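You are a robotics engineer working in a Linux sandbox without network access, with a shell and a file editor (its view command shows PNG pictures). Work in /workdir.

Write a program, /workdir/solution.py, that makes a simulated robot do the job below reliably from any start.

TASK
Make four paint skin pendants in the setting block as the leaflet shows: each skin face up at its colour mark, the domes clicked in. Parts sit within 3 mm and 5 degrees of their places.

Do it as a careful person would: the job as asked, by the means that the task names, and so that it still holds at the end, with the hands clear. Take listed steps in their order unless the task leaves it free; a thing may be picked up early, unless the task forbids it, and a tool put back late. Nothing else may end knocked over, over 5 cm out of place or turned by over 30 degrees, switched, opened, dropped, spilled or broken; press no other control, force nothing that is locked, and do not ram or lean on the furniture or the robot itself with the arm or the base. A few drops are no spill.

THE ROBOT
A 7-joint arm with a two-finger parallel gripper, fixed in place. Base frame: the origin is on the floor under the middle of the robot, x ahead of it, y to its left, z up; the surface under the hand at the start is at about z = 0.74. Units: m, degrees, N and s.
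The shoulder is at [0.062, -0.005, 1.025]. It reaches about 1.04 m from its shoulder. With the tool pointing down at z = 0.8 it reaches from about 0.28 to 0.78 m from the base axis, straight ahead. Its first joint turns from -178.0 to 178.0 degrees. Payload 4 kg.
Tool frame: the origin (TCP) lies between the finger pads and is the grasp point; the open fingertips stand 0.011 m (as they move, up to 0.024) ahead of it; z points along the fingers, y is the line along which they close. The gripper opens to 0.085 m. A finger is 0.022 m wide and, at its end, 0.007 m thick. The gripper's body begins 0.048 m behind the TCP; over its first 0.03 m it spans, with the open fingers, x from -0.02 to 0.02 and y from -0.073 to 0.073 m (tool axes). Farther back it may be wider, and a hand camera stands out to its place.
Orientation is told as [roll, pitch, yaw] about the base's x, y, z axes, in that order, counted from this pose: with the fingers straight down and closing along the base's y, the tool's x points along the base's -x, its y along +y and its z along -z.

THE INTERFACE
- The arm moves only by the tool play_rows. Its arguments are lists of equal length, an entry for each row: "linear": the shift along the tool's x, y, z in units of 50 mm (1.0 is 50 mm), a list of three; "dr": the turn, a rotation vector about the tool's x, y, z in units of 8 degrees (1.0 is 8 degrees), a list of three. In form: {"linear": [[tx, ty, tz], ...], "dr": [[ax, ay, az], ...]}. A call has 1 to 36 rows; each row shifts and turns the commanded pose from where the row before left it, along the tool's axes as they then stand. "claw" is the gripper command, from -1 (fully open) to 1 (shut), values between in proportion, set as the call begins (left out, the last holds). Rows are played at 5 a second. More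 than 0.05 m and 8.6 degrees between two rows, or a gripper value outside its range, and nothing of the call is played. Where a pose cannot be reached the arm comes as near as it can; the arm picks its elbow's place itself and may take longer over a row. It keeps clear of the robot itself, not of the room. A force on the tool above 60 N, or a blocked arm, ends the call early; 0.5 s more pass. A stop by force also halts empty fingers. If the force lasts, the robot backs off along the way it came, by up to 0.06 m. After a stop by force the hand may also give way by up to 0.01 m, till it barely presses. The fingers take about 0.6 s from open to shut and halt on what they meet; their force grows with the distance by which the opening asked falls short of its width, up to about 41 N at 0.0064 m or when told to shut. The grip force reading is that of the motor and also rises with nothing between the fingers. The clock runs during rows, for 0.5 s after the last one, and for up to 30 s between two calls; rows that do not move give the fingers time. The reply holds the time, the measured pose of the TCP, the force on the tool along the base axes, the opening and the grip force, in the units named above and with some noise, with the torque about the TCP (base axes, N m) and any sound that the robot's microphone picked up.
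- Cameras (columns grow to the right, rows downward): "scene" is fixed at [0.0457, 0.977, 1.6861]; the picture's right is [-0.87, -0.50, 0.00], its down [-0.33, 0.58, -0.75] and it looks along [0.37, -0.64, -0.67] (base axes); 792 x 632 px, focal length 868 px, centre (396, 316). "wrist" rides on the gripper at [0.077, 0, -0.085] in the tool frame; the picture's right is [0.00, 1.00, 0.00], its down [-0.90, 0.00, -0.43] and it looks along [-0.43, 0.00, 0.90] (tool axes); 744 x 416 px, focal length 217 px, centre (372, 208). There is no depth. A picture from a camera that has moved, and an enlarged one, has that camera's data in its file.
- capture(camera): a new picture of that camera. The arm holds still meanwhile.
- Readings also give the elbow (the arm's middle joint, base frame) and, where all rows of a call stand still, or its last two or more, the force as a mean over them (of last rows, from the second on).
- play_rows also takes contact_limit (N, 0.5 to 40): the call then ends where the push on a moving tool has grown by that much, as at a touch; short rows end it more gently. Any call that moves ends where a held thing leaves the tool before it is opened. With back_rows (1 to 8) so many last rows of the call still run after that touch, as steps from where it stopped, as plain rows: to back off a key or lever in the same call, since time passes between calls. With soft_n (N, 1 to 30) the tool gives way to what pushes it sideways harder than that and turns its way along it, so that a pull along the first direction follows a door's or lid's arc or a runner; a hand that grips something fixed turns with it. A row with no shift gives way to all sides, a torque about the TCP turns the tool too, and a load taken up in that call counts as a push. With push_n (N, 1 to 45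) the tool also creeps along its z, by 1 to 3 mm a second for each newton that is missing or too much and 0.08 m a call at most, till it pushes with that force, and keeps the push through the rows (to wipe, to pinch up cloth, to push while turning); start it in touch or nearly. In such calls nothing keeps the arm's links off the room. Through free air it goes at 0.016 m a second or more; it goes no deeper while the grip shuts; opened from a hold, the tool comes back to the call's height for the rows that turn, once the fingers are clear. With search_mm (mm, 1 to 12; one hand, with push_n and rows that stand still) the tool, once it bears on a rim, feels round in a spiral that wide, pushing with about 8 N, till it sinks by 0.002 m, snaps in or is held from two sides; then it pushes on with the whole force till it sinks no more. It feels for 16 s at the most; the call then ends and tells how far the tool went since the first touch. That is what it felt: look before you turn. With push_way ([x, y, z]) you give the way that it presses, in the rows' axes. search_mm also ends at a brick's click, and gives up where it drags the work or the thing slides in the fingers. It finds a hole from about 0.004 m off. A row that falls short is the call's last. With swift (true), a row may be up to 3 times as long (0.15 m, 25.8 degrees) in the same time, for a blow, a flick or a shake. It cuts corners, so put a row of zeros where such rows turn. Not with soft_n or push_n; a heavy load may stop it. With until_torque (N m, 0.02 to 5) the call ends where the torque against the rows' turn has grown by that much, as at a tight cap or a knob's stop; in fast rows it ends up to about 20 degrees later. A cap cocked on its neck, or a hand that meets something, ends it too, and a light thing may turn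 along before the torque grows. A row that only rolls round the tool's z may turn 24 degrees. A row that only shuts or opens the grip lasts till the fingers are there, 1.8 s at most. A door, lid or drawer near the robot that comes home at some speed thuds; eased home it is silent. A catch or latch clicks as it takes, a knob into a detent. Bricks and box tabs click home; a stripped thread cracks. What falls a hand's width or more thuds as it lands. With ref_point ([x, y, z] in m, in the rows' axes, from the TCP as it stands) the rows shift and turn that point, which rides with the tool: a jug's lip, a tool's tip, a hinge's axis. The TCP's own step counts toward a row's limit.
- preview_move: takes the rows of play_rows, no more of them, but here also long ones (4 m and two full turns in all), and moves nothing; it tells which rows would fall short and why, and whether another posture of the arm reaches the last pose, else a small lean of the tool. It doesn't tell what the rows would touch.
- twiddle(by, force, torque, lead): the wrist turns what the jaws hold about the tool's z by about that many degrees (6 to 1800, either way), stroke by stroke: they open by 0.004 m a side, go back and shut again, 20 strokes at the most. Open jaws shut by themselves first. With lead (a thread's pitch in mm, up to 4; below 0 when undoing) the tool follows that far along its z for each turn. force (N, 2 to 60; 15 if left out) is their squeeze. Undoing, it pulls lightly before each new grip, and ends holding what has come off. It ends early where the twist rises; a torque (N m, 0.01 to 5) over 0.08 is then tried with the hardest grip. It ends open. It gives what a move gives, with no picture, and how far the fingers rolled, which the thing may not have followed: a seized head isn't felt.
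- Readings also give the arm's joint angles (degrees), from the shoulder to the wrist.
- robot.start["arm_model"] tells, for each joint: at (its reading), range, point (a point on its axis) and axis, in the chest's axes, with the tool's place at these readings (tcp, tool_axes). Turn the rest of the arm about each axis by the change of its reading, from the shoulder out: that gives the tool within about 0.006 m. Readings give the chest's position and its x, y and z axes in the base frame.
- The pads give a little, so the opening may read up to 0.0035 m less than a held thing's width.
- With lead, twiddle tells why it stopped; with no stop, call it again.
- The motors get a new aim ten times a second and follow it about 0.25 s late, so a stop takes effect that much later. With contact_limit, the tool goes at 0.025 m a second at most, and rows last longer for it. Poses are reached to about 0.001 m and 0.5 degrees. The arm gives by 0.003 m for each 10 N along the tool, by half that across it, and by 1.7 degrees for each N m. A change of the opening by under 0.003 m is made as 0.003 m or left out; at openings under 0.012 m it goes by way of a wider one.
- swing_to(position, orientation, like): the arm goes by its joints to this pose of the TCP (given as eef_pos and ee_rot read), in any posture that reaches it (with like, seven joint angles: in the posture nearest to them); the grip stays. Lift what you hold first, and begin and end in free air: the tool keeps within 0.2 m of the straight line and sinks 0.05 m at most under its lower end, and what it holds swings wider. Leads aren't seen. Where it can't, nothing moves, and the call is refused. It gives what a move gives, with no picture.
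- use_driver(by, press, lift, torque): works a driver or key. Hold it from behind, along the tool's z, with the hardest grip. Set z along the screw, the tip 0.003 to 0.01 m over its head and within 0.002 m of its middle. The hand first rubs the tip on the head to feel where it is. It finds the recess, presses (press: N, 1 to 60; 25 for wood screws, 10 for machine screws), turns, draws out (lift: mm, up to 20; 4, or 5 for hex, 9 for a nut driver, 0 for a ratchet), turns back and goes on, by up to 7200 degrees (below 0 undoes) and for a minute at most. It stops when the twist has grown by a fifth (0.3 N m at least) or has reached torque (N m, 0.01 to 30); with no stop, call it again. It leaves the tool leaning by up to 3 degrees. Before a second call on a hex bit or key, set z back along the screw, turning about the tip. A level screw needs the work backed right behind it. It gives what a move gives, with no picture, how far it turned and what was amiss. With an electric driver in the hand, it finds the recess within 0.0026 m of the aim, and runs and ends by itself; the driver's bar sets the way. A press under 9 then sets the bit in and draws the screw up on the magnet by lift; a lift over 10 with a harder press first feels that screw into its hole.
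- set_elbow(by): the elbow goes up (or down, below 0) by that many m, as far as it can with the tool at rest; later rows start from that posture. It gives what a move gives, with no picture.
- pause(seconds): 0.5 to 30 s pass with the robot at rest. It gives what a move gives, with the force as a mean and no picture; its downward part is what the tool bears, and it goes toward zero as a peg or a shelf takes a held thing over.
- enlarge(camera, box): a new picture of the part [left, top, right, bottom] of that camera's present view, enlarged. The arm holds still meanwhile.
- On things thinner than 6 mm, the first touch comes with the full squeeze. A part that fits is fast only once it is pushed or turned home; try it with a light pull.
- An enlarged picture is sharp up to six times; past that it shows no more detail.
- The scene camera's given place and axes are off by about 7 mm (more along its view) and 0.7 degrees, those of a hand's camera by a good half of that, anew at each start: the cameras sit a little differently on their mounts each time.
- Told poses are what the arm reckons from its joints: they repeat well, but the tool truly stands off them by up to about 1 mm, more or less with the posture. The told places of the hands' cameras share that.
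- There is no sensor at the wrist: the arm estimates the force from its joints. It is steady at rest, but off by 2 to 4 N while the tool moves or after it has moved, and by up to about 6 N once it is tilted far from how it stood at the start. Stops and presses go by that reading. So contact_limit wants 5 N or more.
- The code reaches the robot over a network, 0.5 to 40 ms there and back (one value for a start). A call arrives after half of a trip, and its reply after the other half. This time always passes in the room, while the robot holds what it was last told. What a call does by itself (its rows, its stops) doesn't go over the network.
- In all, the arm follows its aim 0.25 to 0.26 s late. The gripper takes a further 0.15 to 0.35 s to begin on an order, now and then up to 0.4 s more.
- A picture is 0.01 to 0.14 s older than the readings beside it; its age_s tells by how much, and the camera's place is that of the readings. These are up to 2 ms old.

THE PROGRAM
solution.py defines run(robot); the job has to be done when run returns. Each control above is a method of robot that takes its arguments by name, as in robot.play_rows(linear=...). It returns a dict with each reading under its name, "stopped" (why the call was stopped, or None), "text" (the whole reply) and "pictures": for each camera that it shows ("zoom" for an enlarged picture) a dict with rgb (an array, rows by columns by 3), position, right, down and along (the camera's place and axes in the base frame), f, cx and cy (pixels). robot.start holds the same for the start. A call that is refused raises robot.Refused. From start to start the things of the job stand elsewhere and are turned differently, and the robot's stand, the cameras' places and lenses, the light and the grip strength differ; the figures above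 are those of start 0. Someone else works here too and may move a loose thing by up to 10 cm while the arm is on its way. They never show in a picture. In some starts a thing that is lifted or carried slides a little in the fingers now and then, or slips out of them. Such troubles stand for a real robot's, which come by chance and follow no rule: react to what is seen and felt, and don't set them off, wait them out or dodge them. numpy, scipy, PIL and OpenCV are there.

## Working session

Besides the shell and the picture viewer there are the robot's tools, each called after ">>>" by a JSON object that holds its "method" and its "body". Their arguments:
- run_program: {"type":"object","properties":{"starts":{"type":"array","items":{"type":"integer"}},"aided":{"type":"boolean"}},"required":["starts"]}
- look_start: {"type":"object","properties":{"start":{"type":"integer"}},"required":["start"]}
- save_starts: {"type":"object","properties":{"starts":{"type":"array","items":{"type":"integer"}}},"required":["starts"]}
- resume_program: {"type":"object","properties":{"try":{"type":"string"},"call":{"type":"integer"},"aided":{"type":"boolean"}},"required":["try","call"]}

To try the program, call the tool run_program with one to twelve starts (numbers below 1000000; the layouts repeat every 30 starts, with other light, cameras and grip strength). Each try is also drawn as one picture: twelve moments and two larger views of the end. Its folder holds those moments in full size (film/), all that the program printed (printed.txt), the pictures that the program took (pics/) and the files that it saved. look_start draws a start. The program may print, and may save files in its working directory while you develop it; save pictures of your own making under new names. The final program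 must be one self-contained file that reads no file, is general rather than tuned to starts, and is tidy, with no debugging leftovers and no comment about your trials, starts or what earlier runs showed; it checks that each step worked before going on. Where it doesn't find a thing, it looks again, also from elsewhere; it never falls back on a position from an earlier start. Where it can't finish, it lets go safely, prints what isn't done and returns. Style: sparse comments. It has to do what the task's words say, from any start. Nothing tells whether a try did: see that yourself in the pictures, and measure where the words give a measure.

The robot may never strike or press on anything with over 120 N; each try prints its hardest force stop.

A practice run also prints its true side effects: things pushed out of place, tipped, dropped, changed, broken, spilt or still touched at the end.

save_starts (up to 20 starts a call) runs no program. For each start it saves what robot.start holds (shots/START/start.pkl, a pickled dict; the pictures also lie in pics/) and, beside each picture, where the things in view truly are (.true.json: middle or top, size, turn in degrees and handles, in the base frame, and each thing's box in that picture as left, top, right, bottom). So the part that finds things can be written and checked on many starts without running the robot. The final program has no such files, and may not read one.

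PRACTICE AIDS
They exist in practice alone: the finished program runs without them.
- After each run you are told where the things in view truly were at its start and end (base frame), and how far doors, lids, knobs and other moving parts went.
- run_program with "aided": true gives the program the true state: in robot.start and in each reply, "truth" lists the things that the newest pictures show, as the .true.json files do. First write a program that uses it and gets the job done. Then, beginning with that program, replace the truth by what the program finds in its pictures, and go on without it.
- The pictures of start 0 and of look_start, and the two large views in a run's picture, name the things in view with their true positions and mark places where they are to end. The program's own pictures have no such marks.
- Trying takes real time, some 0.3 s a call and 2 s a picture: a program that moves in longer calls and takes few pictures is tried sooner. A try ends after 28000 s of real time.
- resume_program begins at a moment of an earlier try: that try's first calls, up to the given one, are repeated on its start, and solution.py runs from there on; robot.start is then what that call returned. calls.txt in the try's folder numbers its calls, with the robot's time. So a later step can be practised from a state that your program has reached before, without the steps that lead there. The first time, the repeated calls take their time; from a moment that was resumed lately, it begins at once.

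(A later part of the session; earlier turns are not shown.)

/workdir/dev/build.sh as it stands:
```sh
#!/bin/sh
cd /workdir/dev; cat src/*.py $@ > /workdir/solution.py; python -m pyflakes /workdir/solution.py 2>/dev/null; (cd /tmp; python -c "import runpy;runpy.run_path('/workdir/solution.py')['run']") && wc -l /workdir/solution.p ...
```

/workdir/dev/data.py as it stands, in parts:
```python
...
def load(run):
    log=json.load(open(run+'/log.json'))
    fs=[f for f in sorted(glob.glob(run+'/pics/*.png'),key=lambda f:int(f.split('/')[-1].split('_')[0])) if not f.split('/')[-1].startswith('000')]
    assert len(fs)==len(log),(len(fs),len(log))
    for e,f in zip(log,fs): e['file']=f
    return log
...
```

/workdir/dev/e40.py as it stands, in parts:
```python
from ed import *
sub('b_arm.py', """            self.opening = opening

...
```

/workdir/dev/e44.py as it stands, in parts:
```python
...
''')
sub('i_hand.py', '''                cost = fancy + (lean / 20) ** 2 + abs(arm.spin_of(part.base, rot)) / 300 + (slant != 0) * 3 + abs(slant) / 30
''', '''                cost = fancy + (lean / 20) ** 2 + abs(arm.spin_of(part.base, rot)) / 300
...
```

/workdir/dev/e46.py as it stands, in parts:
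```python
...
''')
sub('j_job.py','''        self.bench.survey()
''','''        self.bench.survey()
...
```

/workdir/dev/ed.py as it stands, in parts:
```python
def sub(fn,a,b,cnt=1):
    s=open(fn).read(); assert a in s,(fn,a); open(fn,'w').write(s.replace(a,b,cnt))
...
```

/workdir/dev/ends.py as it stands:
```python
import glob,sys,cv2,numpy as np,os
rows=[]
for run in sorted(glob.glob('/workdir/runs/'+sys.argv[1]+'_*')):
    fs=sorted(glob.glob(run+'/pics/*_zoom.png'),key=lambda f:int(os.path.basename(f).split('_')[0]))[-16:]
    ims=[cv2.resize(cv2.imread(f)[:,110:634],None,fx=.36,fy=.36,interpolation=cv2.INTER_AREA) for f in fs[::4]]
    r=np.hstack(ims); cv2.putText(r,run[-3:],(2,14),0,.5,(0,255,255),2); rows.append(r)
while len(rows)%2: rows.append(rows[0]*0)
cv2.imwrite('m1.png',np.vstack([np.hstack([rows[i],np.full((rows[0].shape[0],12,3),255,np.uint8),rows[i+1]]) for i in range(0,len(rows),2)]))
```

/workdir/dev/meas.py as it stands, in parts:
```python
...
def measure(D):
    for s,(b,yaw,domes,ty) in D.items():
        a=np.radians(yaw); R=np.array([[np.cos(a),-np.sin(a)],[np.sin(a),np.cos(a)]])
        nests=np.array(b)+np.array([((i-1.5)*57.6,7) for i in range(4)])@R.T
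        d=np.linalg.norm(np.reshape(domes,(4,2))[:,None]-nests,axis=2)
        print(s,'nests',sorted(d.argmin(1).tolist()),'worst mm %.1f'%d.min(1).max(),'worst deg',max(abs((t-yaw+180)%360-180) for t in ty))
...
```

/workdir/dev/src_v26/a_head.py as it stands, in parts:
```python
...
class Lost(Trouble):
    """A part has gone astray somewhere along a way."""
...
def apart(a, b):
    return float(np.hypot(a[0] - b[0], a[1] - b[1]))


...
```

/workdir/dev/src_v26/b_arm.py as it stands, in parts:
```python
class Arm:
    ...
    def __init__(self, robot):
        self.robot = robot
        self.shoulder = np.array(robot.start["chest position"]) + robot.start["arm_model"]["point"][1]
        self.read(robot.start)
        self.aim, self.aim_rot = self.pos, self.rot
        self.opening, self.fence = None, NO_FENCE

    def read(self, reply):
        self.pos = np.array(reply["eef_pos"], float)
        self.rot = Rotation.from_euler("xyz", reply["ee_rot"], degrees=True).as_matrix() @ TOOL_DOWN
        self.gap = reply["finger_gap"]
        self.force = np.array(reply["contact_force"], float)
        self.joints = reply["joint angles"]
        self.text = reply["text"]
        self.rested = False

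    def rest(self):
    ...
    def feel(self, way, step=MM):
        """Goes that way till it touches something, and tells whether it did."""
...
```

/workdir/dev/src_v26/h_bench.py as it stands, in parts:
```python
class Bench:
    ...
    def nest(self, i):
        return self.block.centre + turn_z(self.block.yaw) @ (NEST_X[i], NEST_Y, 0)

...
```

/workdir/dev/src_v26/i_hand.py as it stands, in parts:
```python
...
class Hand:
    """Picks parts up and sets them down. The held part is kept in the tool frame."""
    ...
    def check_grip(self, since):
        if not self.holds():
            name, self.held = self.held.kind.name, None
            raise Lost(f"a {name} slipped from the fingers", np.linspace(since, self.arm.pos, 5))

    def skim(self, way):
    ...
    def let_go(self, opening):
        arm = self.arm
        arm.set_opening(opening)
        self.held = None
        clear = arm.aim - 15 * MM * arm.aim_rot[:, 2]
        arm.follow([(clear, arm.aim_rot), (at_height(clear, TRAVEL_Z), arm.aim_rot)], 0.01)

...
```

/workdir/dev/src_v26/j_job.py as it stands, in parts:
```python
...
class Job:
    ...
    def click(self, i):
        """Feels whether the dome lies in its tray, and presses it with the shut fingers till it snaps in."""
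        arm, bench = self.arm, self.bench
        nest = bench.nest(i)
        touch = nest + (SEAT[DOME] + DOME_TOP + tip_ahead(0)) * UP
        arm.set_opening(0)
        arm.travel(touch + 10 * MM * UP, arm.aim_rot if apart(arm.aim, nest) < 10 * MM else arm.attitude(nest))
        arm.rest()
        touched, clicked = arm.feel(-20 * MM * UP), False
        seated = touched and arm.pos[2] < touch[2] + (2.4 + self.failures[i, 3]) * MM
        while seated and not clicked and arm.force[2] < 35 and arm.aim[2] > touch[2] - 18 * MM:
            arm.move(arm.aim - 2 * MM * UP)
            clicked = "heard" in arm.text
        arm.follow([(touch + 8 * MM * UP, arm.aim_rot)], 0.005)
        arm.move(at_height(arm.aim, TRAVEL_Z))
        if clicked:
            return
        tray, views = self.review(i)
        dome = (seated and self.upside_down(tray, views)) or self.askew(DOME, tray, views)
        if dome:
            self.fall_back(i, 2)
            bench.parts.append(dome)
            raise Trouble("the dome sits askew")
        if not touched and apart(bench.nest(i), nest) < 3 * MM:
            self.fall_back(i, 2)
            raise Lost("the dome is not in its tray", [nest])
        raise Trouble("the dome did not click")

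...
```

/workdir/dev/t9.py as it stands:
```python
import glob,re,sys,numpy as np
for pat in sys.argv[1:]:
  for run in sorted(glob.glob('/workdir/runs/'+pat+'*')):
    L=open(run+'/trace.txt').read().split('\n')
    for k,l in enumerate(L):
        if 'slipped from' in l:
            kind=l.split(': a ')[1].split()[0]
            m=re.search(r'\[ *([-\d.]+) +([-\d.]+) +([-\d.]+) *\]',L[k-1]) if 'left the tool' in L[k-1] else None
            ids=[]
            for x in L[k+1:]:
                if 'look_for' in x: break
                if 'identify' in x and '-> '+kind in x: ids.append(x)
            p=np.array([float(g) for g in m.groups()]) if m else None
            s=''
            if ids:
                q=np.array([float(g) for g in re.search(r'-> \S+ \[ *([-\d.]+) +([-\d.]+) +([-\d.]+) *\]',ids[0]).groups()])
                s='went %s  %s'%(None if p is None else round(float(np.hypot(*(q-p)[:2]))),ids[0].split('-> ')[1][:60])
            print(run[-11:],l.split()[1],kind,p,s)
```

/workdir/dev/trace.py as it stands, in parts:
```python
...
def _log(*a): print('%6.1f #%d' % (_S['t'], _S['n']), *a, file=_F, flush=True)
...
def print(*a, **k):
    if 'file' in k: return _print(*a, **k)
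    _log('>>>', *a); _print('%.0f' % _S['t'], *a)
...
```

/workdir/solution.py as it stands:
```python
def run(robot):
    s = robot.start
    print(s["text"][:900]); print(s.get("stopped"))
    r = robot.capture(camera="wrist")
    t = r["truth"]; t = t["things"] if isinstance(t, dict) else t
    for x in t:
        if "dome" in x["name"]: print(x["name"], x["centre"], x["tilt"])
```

```bash
cd /workdir/dev; cat > e47.py <<'E'
from ed import *
sub('b_arm.py','''        self.read(robot.start)
        self.aim, self.aim_rot = self.pos, self.rot
        self.opening, self.fence = None, NO_FENCE
''','''        self.opening, self.fence, self.heard_snap = None, NO_FENCE, False
        self.read(robot.start)
        self.aim, self.aim_rot = self.pos, self.rot
''')
sub('b_arm.py','''        self.text = reply["text"]
''','''        self.text = reply["text"]
        self.heard_snap |= "snap" in self.text
''')
sub('i_hand.py','''            name, self.held = self.held.kind.name, None
            raise Lost(f"a {name} slipped from the fingers", np.linspace(since, self.arm.pos, 5))
''','''            kind, way = self.held.kind, np.linspace(since, self.arm.pos, 5)
            self.let_go(2 * kind.radius + 7 * MM)
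            raise Lost(f"a {kind.name} slipped from the fingers", way)
''')
sub('j_job.py','''touched, clicked = arm.feel(-20 * MM * UP), False''','''touched = arm.feel(-20 * MM * UP)''')
sub('j_job.py','''while seated and not clicked and''','''while seated and not arm.heard_snap and''')
sub('j_job.py','''            clicked = "heard" in arm.text
''','')
sub('j_job.py','''        if clicked:
            return
''','''        if arm.heard_snap:
            arm.heard_snap = False
            return
''')
E
cd src; PYTHONPATH=.. python ../e47.py; cd ..; diff -r src src_v26; grep -h "heard" ../runs/03[47]_*/trace.txt | grep -o "\['heard[^]]*\]" | sort | uniq -c; python - <<'E'
import pickle
s=pickle.load(open('/workdir/shots/0/start.pkl','rb')); print('snap' in s['text'], len(s['text']))
E
./build.sh trace.py
```

```text
diff -r src/b_arm.py src_v26/b_arm.py
8d7
<         self.opening, self.fence, self.heard_snap = None, NO_FENCE, False
10a10
>         self.opening, self.fence = None, NO_FENCE
19d18
<         self.heard_snap |= "snap" in self.text
diff -r src/i_hand.py src_v26/i_hand.py
116,118c116,117
<             kind, way = self.held.kind, np.linspace(since, self.arm.pos, 5)
<             self.let_go(2 * kind.radius + 7 * MM)
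<             raise Lost(f"a {kind.name} slipped from the fingers", way)
---
>             name, self.held = self.held.kind.name, None
>             raise Lost(f"a {name} slipped from the fingers", np.linspace(since, self.arm.pos, 5))
diff -r src/j_job.py src_v26/j_job.py
192c192
<         touched = arm.feel(-20 * MM * UP)
---
>         touched, clicked = arm.feel(-20 * MM * UP), False
194c194
<         while seated and not arm.heard_snap and arm.force[2] < 35 and arm.aim[2] > touch[2] - 18 * MM:
---
>         while seated and not clicked and arm.force[2] < 35 and arm.aim[2] > touch[2] - 18 * MM:
195a196
>             clicked = "heard" in arm.text
198,199c199
<         if arm.heard_snap:
<             arm.heard_snap = False
---
>         if clicked:
     96 ['heard: snap']
False 361
1733 /workdir/solution.py
```

```bash
cd /workdir/dev; sed -i 's/self.heard_snap |= "snap" in self.text/self.heard_snap |= "heard: snap" in self.text/' src/b_arm.py; cat > fake.py <<'E'
# code-path test: pretend that the grip reads empty once at each seat of nests 2 and 3
_holds = Hand.holds; _faked = set()
def _h(s):
    st = [f.name for f in _tb.extract_stack(limit=3)]
    if s.held and st[:2] == ['insert', 'check_grip']:
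        i = min(range(4), key=lambda k: apart(s.bench.nest(k), s.arm.pos)); key = (i, s.held.kind.name)
        if i in (1, 2) and key not in _faked:
            _faked.add(key); _log('FAKE empty grip', key); return False
    return _holds(s)
Hand.holds = _h
E
./build.sh trace.py fake.py
```

```text
1743 /workdir/solution.py
```

>>> {"method": "run_program", "body": {"starts": [318,322], "aided": true}}

```text
start 318: the program ran to its end; ended at 832 s after 725 calls; force stops 0; side effects: none; picture: runs/044_start318/film.png
truly, at the start (base frame, m): setting block middle [0.644, 0.104, 0.753], turned -21.0 degrees; pendant tray middle [0.582, 0.324, 0.75], turned -149.0 degrees; pink paint skin disc middle [0.68, -0.043, 0.76], turned -89.0 degrees; pendant tray middle [0.615, 0.449, 0.754], turned -51.0 degrees; blue paint skin disc middle [0.617, -0.107, 0.76], turned -89.0 degrees; pendant tray middle [0.7, 0.388, 0.754], turned 117.0 degrees; orange paint skin disc middle [0.682, -0.105, 0.76], turned -89.0 degrees; pendant tray middle [0.728, 0.489, 0.754], turned 170.0 degrees; green paint skin disc middle [0.615, -0.045, 0.76], turned -89.0 degrees; clear dome middle [0.588, -0.171, 0.755], turned -64.0 degrees; clear dome middle [0.62, -0.231, 0.755], turned -89.0 degrees; clear dome middle [0.654, -0.162, 0.755], turned -140.0 degrees; clear dome middle [0.698, -0.22, 0.755], turned 165.0 degrees; paint skin board middle [0.652, -0.134, 0.749], turned -89.0 degrees
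truly, at the end (base frame, m): setting block middle [0.644, 0.104, 0.753], turned -21.0 degrees; pendant tray middle [0.568, 0.148, 0.769], turned -21.0 degrees; pendant tray middle [0.676, 0.107, 0.769], turned -20.0 degrees; pendant tray middle [0.623, 0.127, 0.769], turned -20.0 degrees; pendant tray middle [0.731, 0.085, 0.769], turned -20.0 degrees; green paint skin disc middle [0.73, 0.081, 0.768], turned -11.0 degrees; clear dome middle [0.567, 0.144, 0.776], turned 20.0 degrees; clear dome middle [0.729, 0.081, 0.776], turned 2.0 degrees; clear dome middle [0.621, 0.123, 0.776], turned -56.0 degrees; clear dome middle [0.675, 0.103, 0.776], turned -111.0 degrees; paint skin board middle [0.652, -0.134, 0.749], turned -89.0 degrees; pendant leaflet middle [0.908, 0.226, 0.873], turned -86.0 degrees; pendant tray board middle [0.667, 0.414, 0.744], turned -101.0 degrees
350 Pendant 3, tray: a tray slipped from the fingers.
832 end, 725 calls, real 340 s

start 322: the program ran to its end; ended at 865 s after 737 calls; force stops 0; side effects: none; picture: runs/044_start322/film.png
truly, at the start (base frame, m): setting block middle [0.649, 0.144, 0.753], turned -173.0 degrees; pendant tray middle [0.59, 0.477, 0.754], turned -61.0 degrees; pink paint skin disc middle [0.686, -0.046, 0.76], turned -92.0 degrees; pendant tray middle [0.667, 0.426, 0.754], turned -3.0 degrees; blue paint skin disc middle [0.62, -0.106, 0.76], turned -92.0 degrees; pendant tray middle [0.69, 0.352, 0.754], turned -90.0 degrees; orange paint skin disc middle [0.685, -0.108, 0.76], turned -92.0 degrees; pendant tray middle [0.708, 0.496, 0.752], turned -112.0 degrees; green paint skin disc middle [0.621, -0.044, 0.76], turned -92.0 degrees; clear dome middle [0.614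, -0.157, 0.755], turned -4.0 degrees; clear dome middle [0.574, -0.253, 0.754], turned -78.0 degrees; clear dome middle [0.722, -0.161, 0.755], turned -26.0 degrees; clear dome middle [0.681, -0.232, 0.755], turned -92.0 degrees; pendant tray board middle [0.657, 0.397, 0.744], turned -90.0 degrees; paint skin board middle [0.654, -0.135, 0.749], turned -92.0 degrees
truly, at the end (base frame, m): setting block middle [0.649, 0.144, 0.753], turned -173.0 degrees; pendant tray middle [0.623, 0.128, 0.769], turned -173.0 degrees; pendant tray middle [0.68, 0.135, 0.769], turned -174.0 degrees; pendant tray middle [0.738, 0.142, 0.769], turned -173.0 degrees; pendant tray middle [0.565, 0.12, 0.769], turned -173.0 degrees; green paint skin disc middle [0.566, 0.124, 0.768], turned 12.0 degrees; clear dome middle [0.68, 0.14, 0.776], turned 108.0 degrees; clear dome middle [0.565, 0.124, 0.776], turned 38.0 degrees; clear dome middle [0.737, 0.147, 0.776], turned 86.0 degrees; clear dome middle [0.622, 0.132, 0.776], turned 28.0 degrees; paint skin board middle [0.654, -0.135, 0.749], turned -92.0 degrees; pendant tray board middle [0.657, 0.397, 0.744], turned -90.0 degrees; pendant leaflet middle [0.919, 0.191, 0.873], turned -85.0 degrees
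412 Pendant 4, tray: a tray is no longer where it was.
865 end, 737 calls, real 354 s
```

```bash
cd /workdir/dev; grep -A4 FAKE ../runs/044_start318/trace.txt | cut -c1-130 | tail -18; grep -c FAKE ../runs/044_*/trace.txt; python t9.py 044; python ends.py 039; ./build.sh trace.py
```

```text
--
 580.6 #496 FAKE empty grip (2, 'skin')
 580.6 #496 let_go at [674.4 101.6 774.8] spin 59 lean 0.4
 587.2 #502 see_block True nest 2 [673.1 101.  763.5] yaw -21.1
 593.4 #511   review tray [673.2 101.5 763.4] tilt 0.1 sc 0.77 sh 0.96  d [ 0.1  0.5 -0.1] dt 0.1
 593.4 #511   review tray [673.2 101.5 763.3] tilt 0.4 sc 0.77 sh 0.96  d [ 0.1  0.5 -0.2] dt 0.4
--
 694.2 #594 FAKE empty grip (1, 'dome')
 694.2 #594 let_go at [620.  122.6 770.2] spin 56 lean 0.2
 697.1 #596 take_step =========== 1 [4, 3, 2, 2]
 703.9 #600    ! stopped in row 14:  [619.6 122.5 807.2] [1.1, -2.2, 1.2] 0.0
 708.1 #606    !  ['heard: snap'] [619.9 122.4 805.8] [-4.0, -2.5, 17.3] 0.0
--
 735.3 #626 FAKE empty grip (2, 'dome')
 735.3 #626 let_go at [673.6 101.5 770.1] spin 59 lean 0.2
 737.7 #628 take_step =========== 2 [4, 4, 3, 2]
 744.3 #632    ! stopped in row 13:  [674.  100.9 807.2] [0.0, -0.6, 2.8] 0.0
 749.2 #639    !  ['heard: snap'] [674.3 100.9 805.9] [-5.2, -2.0, 19.2] 0.0
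../runs/044_start318/trace.txt:6
../runs/044_start322/trace.txt:6
44_start318 #302 tray None went None  tray [623.7 401.4 748.3] tilt 0.7 sc 0.80 sh 0.96 ptr 51.4
1733 /workdir/solution.py
```

View /workdir/dev/m1.png

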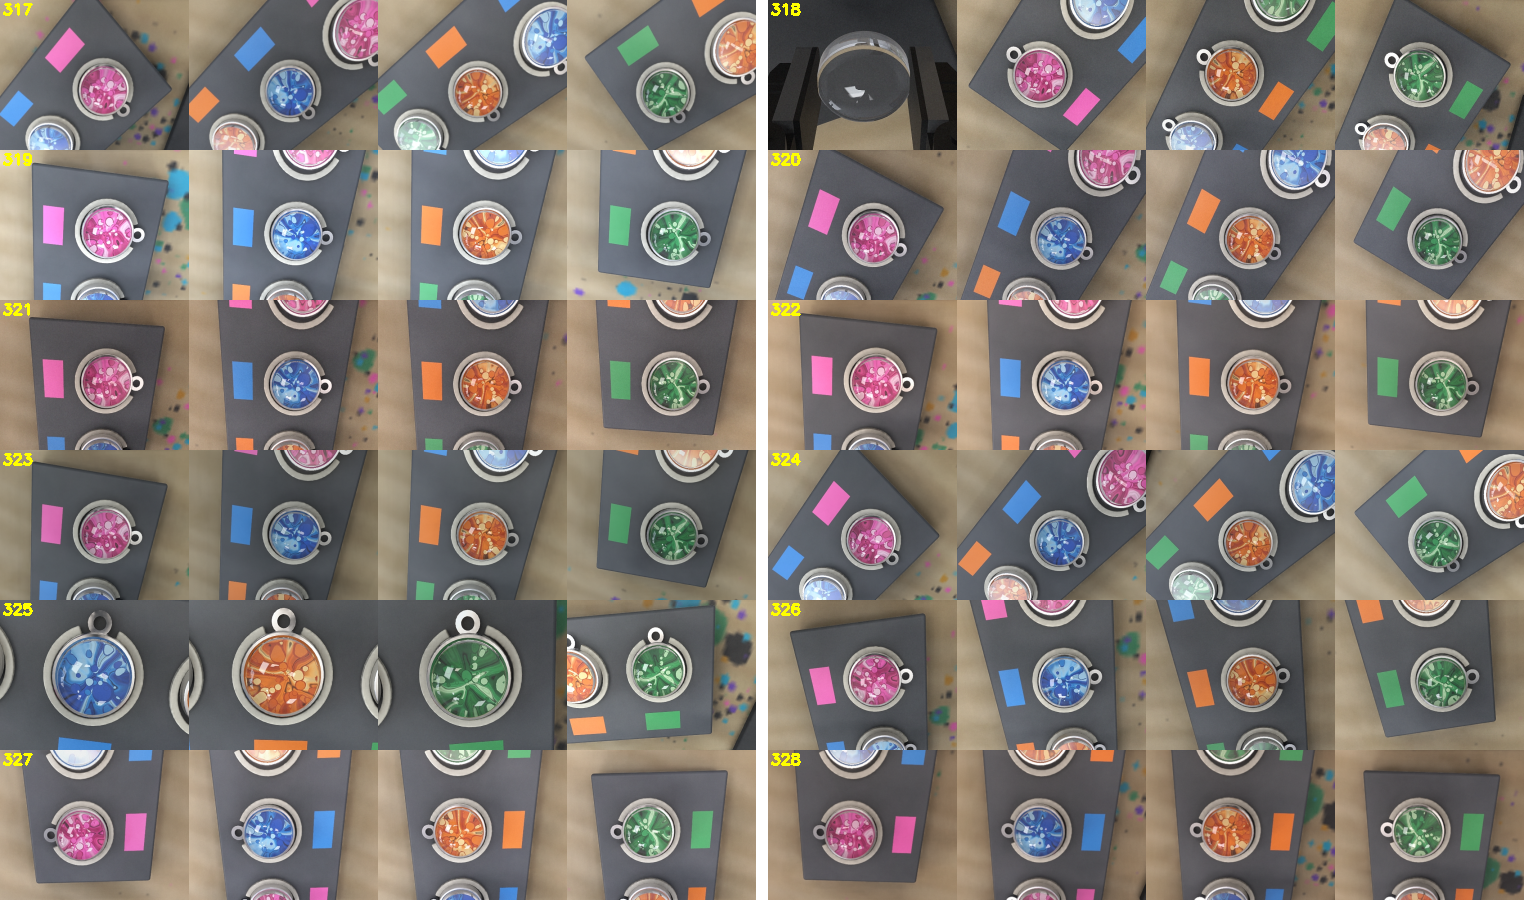

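```bash
cd /workdir/dev; rm -rf src_v27; cp -r src src_v27; ./build.sh; md5sum ../solution.py; awk 'length>120' ../solution.py | wc -l; grep -cE "truth|open\(|imwrite|pickle|trace\.txt|FAKE" ../solution.py
```

```text
1613 /workdir/solution.py
308d310c1511d11f9769faa18c058c9b  ../solution.py
0
0
```

>>> {"method": "run_program", "body": {"starts": [1229,1230,1231,1232,1233,1234,1235,1236,1237,1238,1239,1240]}}

```text
start 1229: the program ran to its end; ended at 873 s after 747 calls; force stops 0; side effects: none; picture: runs/045_start1229/film.png
truly, at the start (base frame, m): setting block middle [0.62, 0.146, 0.753], turned 82.0 degrees; pendant tray middle [0.617, 0.348, 0.754], turned -78.0 degrees; pink paint skin disc middle [0.687, -0.043, 0.76], turned -90.0 degrees; pendant tray middle [0.601, 0.424, 0.754], turned -78.0 degrees; blue paint skin disc middle [0.622, -0.105, 0.76], turned -90.0 degrees; pendant tray middle [0.641, 0.504, 0.751], turned 46.0 degrees; orange paint skin disc middle [0.687, -0.105, 0.76], turned -90.0 degrees; pendant tray middle [0.714, 0.397, 0.754], turned -169.0 degrees; green paint skin disc middle [0.622, -0.043, 0.76], turned -90.0 degrees; clear dome middle [0.622, -0.168, 0.755], turned -90.0 degrees; clear dome middle [0.651, -0.219, 0.755], turned -117.0 degrees; clear dome middle [0.687, -0.168, 0.755], turned -90.0 degrees; clear dome middle [0.728, -0.225, 0.755], turned -130.0 degrees; paint skin board middle [0.657, -0.133, 0.749], turned -90.0 degrees
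truly, at the end (base frame, m): setting block middle [0.62, 0.146, 0.753], turned 82.0 degrees; pendant tray middle [0.595, 0.063, 0.769], turned 81.0 degrees; pendant tray middle [0.604, 0.12, 0.769], turned 82.0 degrees; pendant tray middle [0.622, 0.234, 0.769], turned 82.0 degrees; pendant tray middle [0.613, 0.177, 0.769], turned 82.0 degrees; clear dome middle [0.599, 0.062, 0.776], turned -84.0 degrees; clear dome middle [0.617, 0.177, 0.776], turned -142.0 degrees; clear dome middle [0.608, 0.119, 0.776], turned -83.0 degrees; clear dome middle [0.626, 0.233, 0.776], turned -125.0 degrees; paint skin board middle [0.657, -0.133, 0.749], turned -90.0 degrees; pendant tray board middle [0.645, 0.4, 0.744], turned -78.0 degrees; pendant leaflet middle [0.892, 0.213, 0.873], turned -78.0 degrees
Pendant 3, dome: the dome does not go in.

start 1230: the program ran to its end; ended at 878 s after 743 calls; force stops 0; side effects: none; picture: runs/045_start1230/film.png
truly, at the start (base frame, m): setting block middle [0.618, 0.243, 0.753], turned -179.0 degrees; pendant tray middle [0.531, 0.358, 0.752], turned -64.0 degrees; pink paint skin disc middle [0.626, 0.013, 0.76], turned -87.0 degrees; pendant tray middle [0.672, 0.351, 0.754], turned 156.0 degrees; blue paint skin disc middle [0.564, -0.051, 0.76], turned -87.0 degrees; pendant tray middle [0.659, 0.441, 0.754], turned -149.0 degrees; orange paint skin disc middle [0.629, -0.048, 0.76], turned -87.0 degrees; pendant tray middle [0.614, 0.533, 0.751], turned -108.0 degrees; green paint skin disc middle [0.561, 0.011, 0.76], turned -87.0 degrees; clear dome middle [0.567, -0.114, 0.755], turned -87.0 degrees; clear dome middle [0.593, -0.209, 0.753], turned 169.0 degrees; clear dome middle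 [0.632, -0.111, 0.755], turned -87.0 degrees; clear dome middle [0.682, -0.127, 0.753], turned 104.0 degrees; pendant tray board middle [0.609, 0.429, 0.744], turned -89.0 degrees
truly, at the end (base frame, m): setting block middle [0.618, 0.243, 0.753], turned -179.0 degrees; pendant tray middle [0.706, 0.233, 0.769], turned -179.0 degrees; pendant tray middle [0.648, 0.231, 0.769], turned -179.0 degrees; pendant tray middle [0.59, 0.23, 0.769], turned -179.0 degrees; pendant tray middle [0.532, 0.229, 0.769], turned -179.0 degrees; clear dome middle [0.648, 0.235, 0.776], turned 19.0 degrees; clear dome middle [0.532, 0.233, 0.776], turned 146.0 degrees; clear dome middle [0.706, 0.237, 0.776], turned 69.0 degrees; clear dome middle [0.59, 0.234, 0.776], turned 121.0 degrees; pendant tray board middle [0.609, 0.429, 0.744], turned -89.0 degrees; paint skin board middle [0.6, -0.078, 0.749], turned -87.0 degrees; pendant leaflet middle [0.878, 0.133, 0.873], turned -91.0 degrees
Pendant 1, dome: a dome slipped from the fingers.

start 1231: the program ran to its end; ended at 854 s after 732 calls; force stops 0; side effects: none; picture: runs/045_start1231/film.png
truly, at the start (base frame, m): setting block middle [0.611, 0.188, 0.753], turned -98.0 degrees; pendant tray middle [0.638, 0.367, 0.751], turned -174.0 degrees; pink paint skin disc middle [0.587, 0.007, 0.76], turned -90.0 degrees; pendant tray middle [0.555, 0.494, 0.754], turned -78.0 degrees; blue paint skin disc middle [0.522, -0.055, 0.76], turned -90.0 degrees; pendant tray middle [0.626, 0.546, 0.752], turned 126.0 degrees; orange paint skin disc middle [0.587, -0.055, 0.76], turned -90.0 degrees; pendant tray middle [0.537, 0.427, 0.754], turned 76.0 degrees; green paint skin disc middle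 [0.522, 0.007, 0.76], turned -90.0 degrees; clear dome middle [0.487, -0.118, 0.755], turned 18.0 degrees; clear dome middle [0.485, -0.202, 0.755], turned 102.0 degrees; clear dome middle [0.587, -0.118, 0.755], turned -90.0 degrees; clear dome middle [0.622, -0.165, 0.755], turned -179.0 degrees; paint skin board middle [0.557, -0.083, 0.749], turned -90.0 degrees
truly, at the end (base frame, m): setting block middle [0.656, 0.205, 0.753], turned -99.0 degrees; pendant tray middle [0.683, 0.289, 0.769], turned -98.0 degrees; pendant tray middle [0.666, 0.174, 0.769], turned -98.0 degrees; pendant tray middle [0.657, 0.117, 0.769], turned -98.0 degrees; pendant tray middle [0.674, 0.231, 0.769], turned -99.0 degrees; green paint skin disc middle [0.654, 0.117, 0.768], turned -98.0 degrees; clear dome middle [0.67, 0.232, 0.776], turned 25.0 degrees; clear dome middle [0.653, 0.117, 0.776], turned 116.0 degrees; clear dome middle [0.679, 0.289, 0.776], turned -84.0 degrees; clear dome middle [0.661, 0.175, 0.776], turned -174.0 degrees; pendant leaflet middle [0.848, 0.176, 0.873], turned -95.0 degrees; paint skin board middle [0.557, -0.083, 0.749], turned -90.0 degrees; pendant tray board middle [0.557, 0.447, 0.744], turned -90.0 degrees
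Pendant 1, tray: the block was not where it had been.

start 1232: the program ran to its end; ended at 873 s after 774 calls; force stops 0; side effects: none; picture: runs/045_start1232/film.png
truly, at the start (base frame, m): setting block middle [0.637, 0.199, 0.753], turned 109.0 degrees; pendant tray middle [0.605, 0.549, 0.754], turned -167.0 degrees; pink paint skin disc middle [0.62, 0.01, 0.76], turned -89.0 degrees; pendant tray middle [0.595, 0.459, 0.754], turned 30.0 degrees; blue paint skin disc middle [0.556, -0.054, 0.76], turned -89.0 degrees; pendant tray middle [0.67, 0.477, 0.754], turned -149.0 degrees; orange paint skin disc middle [0.621, -0.052, 0.76], turned -89.0 degrees; pendant tray middle [0.596, 0.38, 0.754], turned -63.0 degrees; green paint skin disc middle [0.555, 0.008, 0.76], turned -89.0 degrees; clear dome middle [0.57, -0.104, 0.755], turned -177.0 degrees; clear dome middle [0.559, -0.178, 0.755], turned -89.0 degrees; clear dome middle [0.623, -0.115, 0.755], turned -89.0 degrees; clear dome middle [0.677, -0.186, 0.752], turned 133.0 degrees; paint skin board middle [0.592, -0.081, 0.749], turned -89.0 degrees
truly, at the end (base frame, m): setting block middle [0.637, 0.199, 0.753], turned 109.0 degrees; pendant tray middle [0.599, 0.278, 0.769], turned 108.0 degrees; pendant tray middle [0.636, 0.168, 0.769], turned 109.0 degrees; pendant tray middle [0.617, 0.223, 0.769], turned 109.0 degrees; pendant tray middle [0.654, 0.113, 0.769], turned 109.0 degrees; clear dome middle [0.64, 0.17, 0.776], turned -175.0 degrees; clear dome middle [0.621, 0.225, 0.776], turned -47.0 degrees; clear dome middle [0.658, 0.115, 0.776], turned -62.0 degrees; clear dome middle [0.603, 0.279, 0.776], turned -170.0 degrees; paint skin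 board middle [0.592, -0.081, 0.749], turned -89.0 degrees; pendant tray board middle [0.623, 0.459, 0.744], turned -85.0 degrees; pendant leaflet middle [0.901, 0.199, 0.873], turned -93.0 degrees
Pendant 2, dome: the dome does not go in.

start 1233: the program ran to its end; ended at 871 s after 757 calls; force stops 0; side effects: none; picture: runs/045_start1233/film.png
truly, at the start (base frame, m): setting block middle [0.552, 0.174, 0.753], turned 8.0 degrees; pendant tray middle [0.494, 0.422, 0.754], turned -27.0 degrees; pink paint skin disc middle [0.587, 0.007, 0.76], turned -90.0 degrees; pendant tray middle [0.602, 0.552, 0.751], turned -16.0 degrees; blue paint skin disc middle [0.522, -0.055, 0.76], turned -90.0 degrees; pendant tray middle [0.634, 0.365, 0.752], turned -144.0 degrees; orange paint skin disc middle [0.587, -0.055, 0.76], turned -90.0 degrees; pendant tray middle [0.562, 0.471, 0.754], turned -82.0 degrees; green paint skin disc middle [0.522, 0.007, 0.76], turned -90.0 degrees; clear dome middle [0.496, -0.12, 0.755], turned 23.0 degrees; clear dome middle [0.522, -0.199, 0.755], turned 119.0 degrees; clear dome middle [0.566, -0.114, 0.755], turned -177.0 degrees; clear dome middle [0.615, -0.214, 0.753], turned -177.0 degrees; pendant tray board middle [0.557, 0.447, 0.744], turned -90.0 degrees; pendant leaflet middle [0.843, 0.261, 0.873], turned -87.0 degrees
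truly, at the end (base frame, m): setting block middle [0.552, 0.174, 0.753], turned 7.0 degrees; pendant tray middle [0.522, 0.183, 0.769], turned 8.0 degrees; pendant tray middle [0.637, 0.197, 0.769], turned 9.0 degrees; pendant tray middle [0.464, 0.176, 0.769], turned 8.0 degrees; pendant tray middle [0.579, 0.191, 0.769], turned 8.0 degrees; clear dome middle [0.465, 0.172, 0.776], turned -28.0 degrees; clear dome middle [0.58, 0.187, 0.776], turned -119.0 degrees; clear dome middle [0.523, 0.179, 0.776], turned -64.0 degrees; clear dome middle [0.638, 0.193, 0.776], turned -163.0 degrees; paint skin board middle [0.557, -0.083, 0.749], turned -90.0 degrees; pendant tray board middle [0.557, 0.447, 0.744], turned -90.0 degrees; pendant leaflet middle [0.843, 0.261, 0.873], turned -87.0 degrees
Pendant 3, tray: a tray slipped from the fingers.
Pendant 1, dome: a dome slipped from the fingers.
Pendant 4, click: the dome did not click.

start 1234: the program ran to its end; ended at 779 s after 670 calls; force stops 0; side effects: none; picture: runs/045_start1234/film.png
truly, at the start (base frame, m): setting block middle [0.571, 0.148, 0.753], turned -38.0 degrees; pendant tray middle [0.513, 0.374, 0.754], turned -176.0 degrees; pink paint skin disc middle [0.571, -0.04, 0.76], turned -88.0 degrees; pendant tray middle [0.556, 0.477, 0.754], turned 89.0 degrees; blue paint skin disc middle [0.508, -0.105, 0.76], turned -88.0 degrees; pendant tray middle [0.595, 0.336, 0.754], turned -94.0 degrees; orange paint skin disc middle [0.573, -0.102, 0.76], turned -88.0 degrees; pendant tray middle [0.621, 0.481, 0.752], turned 13.0 degrees; green paint skin disc middle [0.506, -0.043, 0.76], turned -88.0 degrees; clear dome middle [0.544, -0.177, 0.755], turned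 68.0 degrees; clear dome middle [0.486, -0.265, 0.753], turned 179.0 degrees; clear dome middle [0.603, -0.182, 0.755], turned -7.0 degrees; clear dome middle [0.6, -0.234, 0.755], turned -37.0 degrees; pendant tray board middle [0.565, 0.383, 0.744], turned -94.0 degrees; paint skin board middle [0.544, -0.131, 0.749], turned -88.0 degrees
truly, at the end (base frame, m): setting block middle [0.571, 0.149, 0.753], turned -38.0 degrees; pendant tray middle [0.557, 0.177, 0.769], turned -38.0 degrees; pendant tray middle [0.603, 0.141, 0.769], turned -38.0 degrees; pendant tray middle [0.512, 0.213, 0.769], turned -38.0 degrees; pendant tray middle [0.648, 0.104, 0.769], turned -38.0 degrees; clear dome middle [0.509, 0.21, 0.776], turned 142.0 degrees; clear dome middle [0.646, 0.101, 0.776], turned 131.0 degrees; clear dome middle [0.554, 0.174, 0.776], turned 60.0 degrees; clear dome middle [0.6, 0.138, 0.776], turned 37.0 degrees; paint skin board middle [0.544, -0.131, 0.749], turned -88.0 degrees; pendant tray board middle [0.565, 0.382, 0.744], turned -94.0 degrees; pendant leaflet middle [0.818, 0.105, 0.873], turned -92.0 degrees

start 1235: the program ran to its end; ended at 806 s after 697 calls; force stops 0; side effects: none; picture: runs/045_start1235/film.png
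truly, at the start (base frame, m): setting block middle [0.508, 0.217, 0.753], turned 14.0 degrees; pendant tray middle [0.504, 0.348, 0.752], turned -18.0 degrees; pink paint skin disc middle [0.579, 0.023, 0.76], turned -84.0 degrees; pendant tray middle [0.592, 0.465, 0.754], turned 45.0 degrees; blue paint skin disc middle [0.52, -0.045, 0.76], turned -84.0 degrees; pendant tray middle [0.501, 0.542, 0.754], turned -56.0 degrees; orange paint skin disc middle [0.585, -0.039, 0.76], turned -84.0 degrees; pendant tray middle [0.61, 0.378, 0.754], turned -123.0 degrees; green paint skin disc middle [0.514, 0.016, 0.76], turned -84.0 degrees; clear dome middle [0.545, -0.121, 0.755], turned 92.0 degrees; clear dome middle [0.499, -0.181, 0.755], turned -88.0 degrees; clear dome middle [0.632, -0.028, 0.753], turned 8.0 degrees; clear dome middle [0.613, -0.174, 0.755], turned -149.0 degrees; pendant tray board middle [0.557, 0.447, 0.744], turned -90.0 degrees
truly, at the end (base frame, m): setting block middle [0.508, 0.217, 0.753], turned 14.0 degrees; pendant tray middle [0.421, 0.209, 0.769], turned 14.0 degrees; pendant tray middle [0.534, 0.237, 0.769], turned 14.0 degrees; pendant tray middle [0.591, 0.25, 0.769], turned 15.0 degrees; pendant tray middle [0.478, 0.223, 0.769], turned 15.0 degrees; green paint skin disc middle [0.593, 0.246, 0.768], turned 21.0 degrees; clear dome middle [0.479, 0.219, 0.776], turned -150.0 degrees; clear dome middle [0.592, 0.246, 0.776], turned 38.0 degrees; clear dome middle [0.422, 0.205, 0.776], turned 13.0 degrees; clear dome middle [0.535, 0.233, 0.776], turned -68.0 degrees; paint skin board middle [0.558, -0.07, 0.749], turned -84.0 degrees; pendant tray board middle [0.557, 0.447, 0.744], turned -90.0 degrees; pendant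 leaflet middle [0.785, 0.253, 0.873], turned -95.0 degrees
Pendant 4, tray: a tray slipped from the fingers.

start 1236: the program ran to its end; ended at 799 s after 696 calls; force stops 0; side effects: none; picture: runs/045_start1236/film.png
truly, at the start (base frame, m): setting block middle [0.563, 0.217, 0.753], turned -36.0 degrees; pendant tray middle [0.472, 0.538, 0.75], turned 134.0 degrees; pink paint skin disc middle [0.587, 0.007, 0.76], turned -90.0 degrees; pendant tray middle [0.487, 0.472, 0.754], turned 85.0 degrees; blue paint skin disc middle [0.522, -0.055, 0.76], turned -90.0 degrees; pendant tray middle [0.62, 0.398, 0.754], turned -38.0 degrees; orange paint skin disc middle [0.587, -0.055, 0.76], turned -90.0 degrees; pendant tray middle [0.557, 0.503, 0.754], turned -67.0 degrees; green paint skin disc middle [0.522, 0.007, 0.76], turned -90.0 degrees; clear dome middle [0.478, -0.115, 0.753], turned -170.0 degrees; clear dome middle [0.501, -0.197, 0.755], turned 148.0 degrees; clear dome middle [0.637, -0.063, 0.752], turned 35.0 degrees; clear dome middle [0.57, -0.207, 0.755], turned -27.0 degrees; paint skin board middle [0.557, -0.083, 0.749], turned -90.0 degrees
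truly, at the end (base frame, m): setting block middle [0.563, 0.217, 0.753], turned -36.0 degrees; pendant tray middle [0.641, 0.177, 0.769], turned -36.0 degrees; pendant tray middle [0.547, 0.245, 0.769], turned -36.0 degrees; pendant tray middle [0.501, 0.279, 0.769], turned -36.0 degrees; pendant tray middle [0.594, 0.211, 0.769], turned -36.0 degrees; clear dome middle [0.545, 0.241, 0.776], turned -46.0 degrees; clear dome middle [0.592, 0.207, 0.776], turned -135.0 degrees; clear dome middle [0.498, 0.275, 0.776], turned -98.0 degrees; clear dome middle [0.639, 0.173, 0.776], turned 48.0 degrees; pendant tray board middle [0.557, 0.447, 0.744], turned -90.0 degrees; paint skin board middle [0.557, -0.083, 0.749], turned -90.0 degrees; pendant leaflet middle [0.833, 0.186, 0.873], turned -92.0 degrees
Pendant 1, dome: a dome is no longer where it was.

start 1237: the program ran to its end; ended at 767 s after 690 calls; force stops 0; side effects: none; picture: runs/045_start1237/film.png
truly, at the start (base frame, m): setting block middle [0.578, 0.09, 0.753], turned -104.0 degrees; pendant tray middle [0.482, 0.275, 0.753], turned -64.0 degrees; pink paint skin disc middle [0.587, -0.093, 0.76], turned -90.0 degrees; pendant tray middle [0.62, 0.263, 0.754], turned 76.0 degrees; blue paint skin disc middle [0.522, -0.155, 0.76], turned -90.0 degrees; pendant tray middle [0.598, 0.358, 0.754], turned -111.0 degrees; orange paint skin disc middle [0.587, -0.155, 0.76], turned -90.0 degrees; pendant tray middle [0.635, 0.425, 0.752], turned -138.0 degrees; green paint skin disc middle [0.522, -0.093, 0.76], turned -90.0 degrees; clear dome middle [0.54, -0.245, 0.755], turned -169.0 degrees; clear dome middle [0.478, -0.278, 0.753], turned -84.0 degrees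; clear dome middle [0.587, -0.218, 0.755], turned -90.0 degrees; clear dome middle [0.587, -0.279, 0.755], turned -90.0 degrees; pendant tray board middle [0.557, 0.347, 0.744], turned -90.0 degrees
truly, at the end (base frame, m): setting block middle [0.578, 0.09, 0.753], turned -104.0 degrees; pendant tray middle [0.612, 0.171, 0.769], turned -104.0 degrees; pendant tray middle [0.598, 0.114, 0.769], turned -106.0 degrees; pendant tray middle [0.584, 0.059, 0.769], turned -104.0 degrees; pendant tray middle [0.57, 0.002, 0.769], turned -104.0 degrees; clear dome middle [0.594, 0.116, 0.776], turned -153.0 degrees; clear dome middle [0.566, 0.003, 0.776], turned -114.0 degrees; clear dome middle [0.608, 0.172, 0.776], turned -82.0 degrees; clear dome middle [0.58, 0.06, 0.776], turned -74.0 degrees; pendant leaflet middle [0.812, 0.091, 0.873], turned -89.0 degrees; paint skin board middle [0.557, -0.183, 0.749], turned -90.0 degrees; pendant tray board middle [0.557, 0.347, 0.744], turned -90.0 degrees
Pendant 4, dome: a dome is no longer where it was.

start 1238: the program ran to its end; ended at 867 s after 750 calls; force stops 0; side effects: none; picture: runs/045_start1238/film.png
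truly, at the start (base frame, m): setting block middle [0.593, 0.198, 0.753], turned -64.0 degrees; pendant tray middle [0.529, 0.372, 0.752], turned -111.0 degrees; pink paint skin disc middle [0.614, 0.005, 0.76], turned -84.0 degrees; pendant tray middle [0.564, 0.499, 0.754], turned 77.0 degrees; blue paint skin disc middle [0.557, -0.064, 0.76], turned -84.0 degrees; pendant tray middle [0.608, 0.387, 0.754], turned -43.0 degrees; orange paint skin disc middle [0.621, -0.057, 0.76], turned -84.0 degrees; pendant tray middle [0.692, 0.489, 0.75], turned -69.0 degrees; green paint skin disc middle [0.55, -0.002, 0.76], turned -84.0 degrees; clear dome middle [0.563, -0.126, 0.755], turned -84.0 degrees; clear dome middle [0.629, -0.216, 0.753], turned -170.0 degrees; clear dome middle [0.665, -0.126, 0.755], turned -149.0 degrees; clear dome middle [0.682, -0.178, 0.753], turned 86.0 degrees; paint skin board middle [0.594, -0.088, 0.749], turned -84.0 degrees; pendant tray board middle [0.607, 0.447, 0.744], turned -90.0 degrees; pendant leaflet middle [0.883, 0.196, 0.873], turned -104.0 degrees
truly, at the end (base frame, m): setting block middle [0.594, 0.198, 0.753], turned -64.0 degrees; pendant tray middle [0.568, 0.282, 0.769], turned -64.0 degrees; pendant tray middle [0.618, 0.178, 0.769], turned -64.0 degrees; pendant tray middle [0.593, 0.23, 0.769], turned -64.0 degrees; pendant tray middle [0.643, 0.125, 0.769], turned -64.0 degrees; clear dome middle [0.564, 0.28, 0.776], turned -119.0 degrees; clear dome middle [0.64, 0.124, 0.776], turned -41.0 degrees; clear dome middle [0.589, 0.228, 0.776], turned -122.0 degrees; clear dome middle [0.614, 0.176, 0.776], turned 121.0 degrees; paint skin board middle [0.594, -0.088, 0.749], turned -84.0 degrees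; pendant tray board middle [0.607, 0.447, 0.744], turned -90.0 degrees; pendant leaflet middle [0.883, 0.196, 0.873], turned -104.0 degrees
Pendant 1, dome: a dome is no longer where it was.

start 1239: the program ran to its end; ended at 927 s after 778 calls; force stops 0; side effects: none; picture: runs/045_start1239/film.png
truly, at the start (base frame, m): setting block middle [0.511, 0.219, 0.753], turned 25.0 degrees; pendant tray middle [0.528, 0.431, 0.754], turned -90.0 degrees; pink paint skin disc middle [0.595, 0.063, 0.76], turned -89.0 degrees; pendant tray middle [0.478, 0.604, 0.75], turned 45.0 degrees; blue paint skin disc middle [0.531, -0.001, 0.76], turned -89.0 degrees; pendant tray middle [0.586, 0.51, 0.754], turned 108.0 degrees; orange paint skin disc middle [0.596, 0.001, 0.76], turned -89.0 degrees; pendant tray middle [0.572, 0.601, 0.753], turned 132.0 degrees; green paint skin disc middle [0.53, 0.061, 0.76], turned -89.0 degrees; clear dome middle [0.507, -0.073, 0.755], turned 65.0 degrees; clear dome middle [0.515, -0.137, 0.755], turned 22.0 degrees; clear dome middle [0.581, -0.064, 0.755], turned 120.0 degrees; clear dome middle [0.616, -0.126, 0.755], turned -108.0 degrees; paint skin board middle [0.567, -0.028, 0.749], turned -89.0 degrees; pair of blue shorts middle [0.833, -0.183, 0.773], its own corners (two of the hem, then the upper outer ends) [[0.879, -0.194, 0.741], [0.87, -0.064, 0.741], [0.766, -0.065, 0.746], [0.74, -0.213, 0.742]], the middle of its top edge [0.813, -0.108, 0.741], 18% lying open
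truly, at the end (base frame, m): setting block middle [0.512, 0.219, 0.753], turned 25.0 degrees; pendant tray middle [0.428, 0.195, 0.769], turned 25.0 degrees; pendant tray middle [0.534, 0.243, 0.769], turned 25.0 degrees; pendant tray middle [0.481, 0.219, 0.769], turned 26.0 degrees; pendant tray middle [0.586, 0.268, 0.769], turned 25.0 degrees; clear dome middle [0.43, 0.191, 0.776], turned -169.0 degrees; clear dome middle [0.588, 0.264, 0.776], turned -167.0 degrees; clear dome middle [0.483, 0.215, 0.776], turned -118.0 degrees; clear dome middle [0.536, 0.239, 0.776], turned -159.0 degrees; paint skin board middle [0.567, -0.028, 0.749], turned -89.0 degrees; pendant leaflet middle [0.797, 0.246, 0.873], turned -81.0 degrees; pendant tray board middle [0.553, 0.502, 0.744], turned -89.0 degrees
Pendant 2, tray: a tray slipped from the fingers.
Pendant 4, dome: a dome slipped from the fingers.

start 1240: the program ran to its end; ended at 876 s after 751 calls; force stops 0; side effects: none; picture: runs/045_start1240/film.png
truly, at the start (base frame, m): setting block middle [0.608, 0.147, 0.753], turned 173.0 degrees; pendant tray middle [0.56, 0.322, 0.754], turned -62.0 degrees; pink paint skin disc middle [0.633, -0.035, 0.76], turned -87.0 degrees; pendant tray middle [0.606, 0.477, 0.754], turned 167.0 degrees; blue paint skin disc middle [0.572, -0.1, 0.76], turned -87.0 degrees; pendant tray middle [0.674, 0.494, 0.754], turned 39.0 degrees; orange paint skin disc middle [0.636, -0.097, 0.76], turned -87.0 degrees; pendant tray middle [0.566, 0.38, 0.754], turned 89.0 degrees; green paint skin disc middle [0.569, -0.038, 0.76], turned -87.0 degrees; clear dome middle [0.532, -0.18, 0.753], turned 177.0 degrees; clear dome middle [0.536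, -0.249, 0.753], turned -80.0 degrees; clear dome middle [0.661, -0.156, 0.755], turned 30.0 degrees; clear dome middle [0.656, -0.224, 0.755], turned -71.0 degrees; paint skin board middle [0.608, -0.126, 0.749], turned -87.0 degrees
truly, at the end (base frame, m): setting block middle [0.608, 0.147, 0.753], turned 173.0 degrees; pendant tray middle [0.694, 0.124, 0.769], turned 172.0 degrees; pendant tray middle [0.579, 0.139, 0.769], turned 173.0 degrees; pendant tray middle [0.521, 0.146, 0.769], turned 173.0 degrees; pendant tray middle [0.636, 0.131, 0.769], turned 172.0 degrees; clear dome middle [0.637, 0.135, 0.776], turned -93.0 degrees; clear dome middle [0.521, 0.151, 0.776], turned 10.0 degrees; clear dome middle [0.694, 0.128, 0.776], turned 170.0 degrees; clear dome middle [0.579, 0.143, 0.776], turned 34.0 degrees; paint skin board middle [0.608, -0.126, 0.749], turned -87.0 degrees; pendant leaflet middle [0.871, 0.131, 0.873], turned -90.0 degrees; pendant tray board middle [0.625, 0.403, 0.744], turned -94.0 degrees
Pendant 1, dome: a dome slipped from the fingers.
Pendant 2, dome: a dome slipped from the fingers.
```

```bash
cd /workdir/dev; sed -i 's/\*57.6,7)/*58,8.5)/' meas.py; python - <<'E'
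from meas import measure
measure({
1229:((620,146),82,[599,62,617,177,608,119,626,233],[81,82,82,82]),
1230:((618,243),-179,[648,235,532,233,706,237,590,234],[-179]*4),
1231:((656,205),-99,[670,232,653,117,679,289,661,175],[-98,-98,-98,-99]),
1232:((637,199),109,[640,170,621,225,658,115,603,279],[108,109,109,109]),
1233:((552,174),7,[465,172,580,187,523,179,638,193],[8,9,8,8]),
1234:((571,149),-38,[509,210,646,101,554,174,600,138],[-38]*4),
1235:((508,217),14,[479,219,592,246,422,205,535,233],[14,14,15,15]),
1236:((563,217),-36,[545,241,592,207,498,275,639,173],[-36]*4),
1237:((578,90),-104,[594,116,566,3,608,172,580,60],[-104,-106,-104,-104]),
1238:((594,198),-64,[564,280,640,124,589,228,614,176],[-64]*4),
1239:((512,219),25,[430,191,588,264,483,215,536,239],[25,25,26,25]),
1240:((608,147),173,[637,135,521,151,694,128,579,143],[172,173,173,172])})
E
python ends.py 045; ./build.sh trace.py
```

```text
1229 nests [0, 1, 2, 3] worst mm 2.3 worst deg 1
1230 nests [0, 1, 2, 3] worst mm 1.3 worst deg 0
1231 nests [0, 1, 2, 3] worst mm 2.3 worst deg 1
1232 nests [0, 1, 2, 3] worst mm 2.4 worst deg 1
1233 nests [0, 1, 2, 3] worst mm 1.1 worst deg 2
1234 nests [0, 1, 2, 3] worst mm 1.7 worst deg 0
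1235 nests [0, 1, 2, 3] worst mm 1.7 worst deg 1
1236 nests [0, 1, 2, 3] worst mm 0.7 worst deg 0
1237 nests [0, 1, 2, 3] worst mm 1.0 worst deg 2
1238 nests [0, 1, 2, 3] worst mm 0.5 worst deg 0
1239 nests [0, 1, 2, 3] worst mm 1.3 worst deg 1
1240 nests [0, 1, 2, 3] worst mm 1.9 worst deg 1
1733 /workdir/solution.py
```

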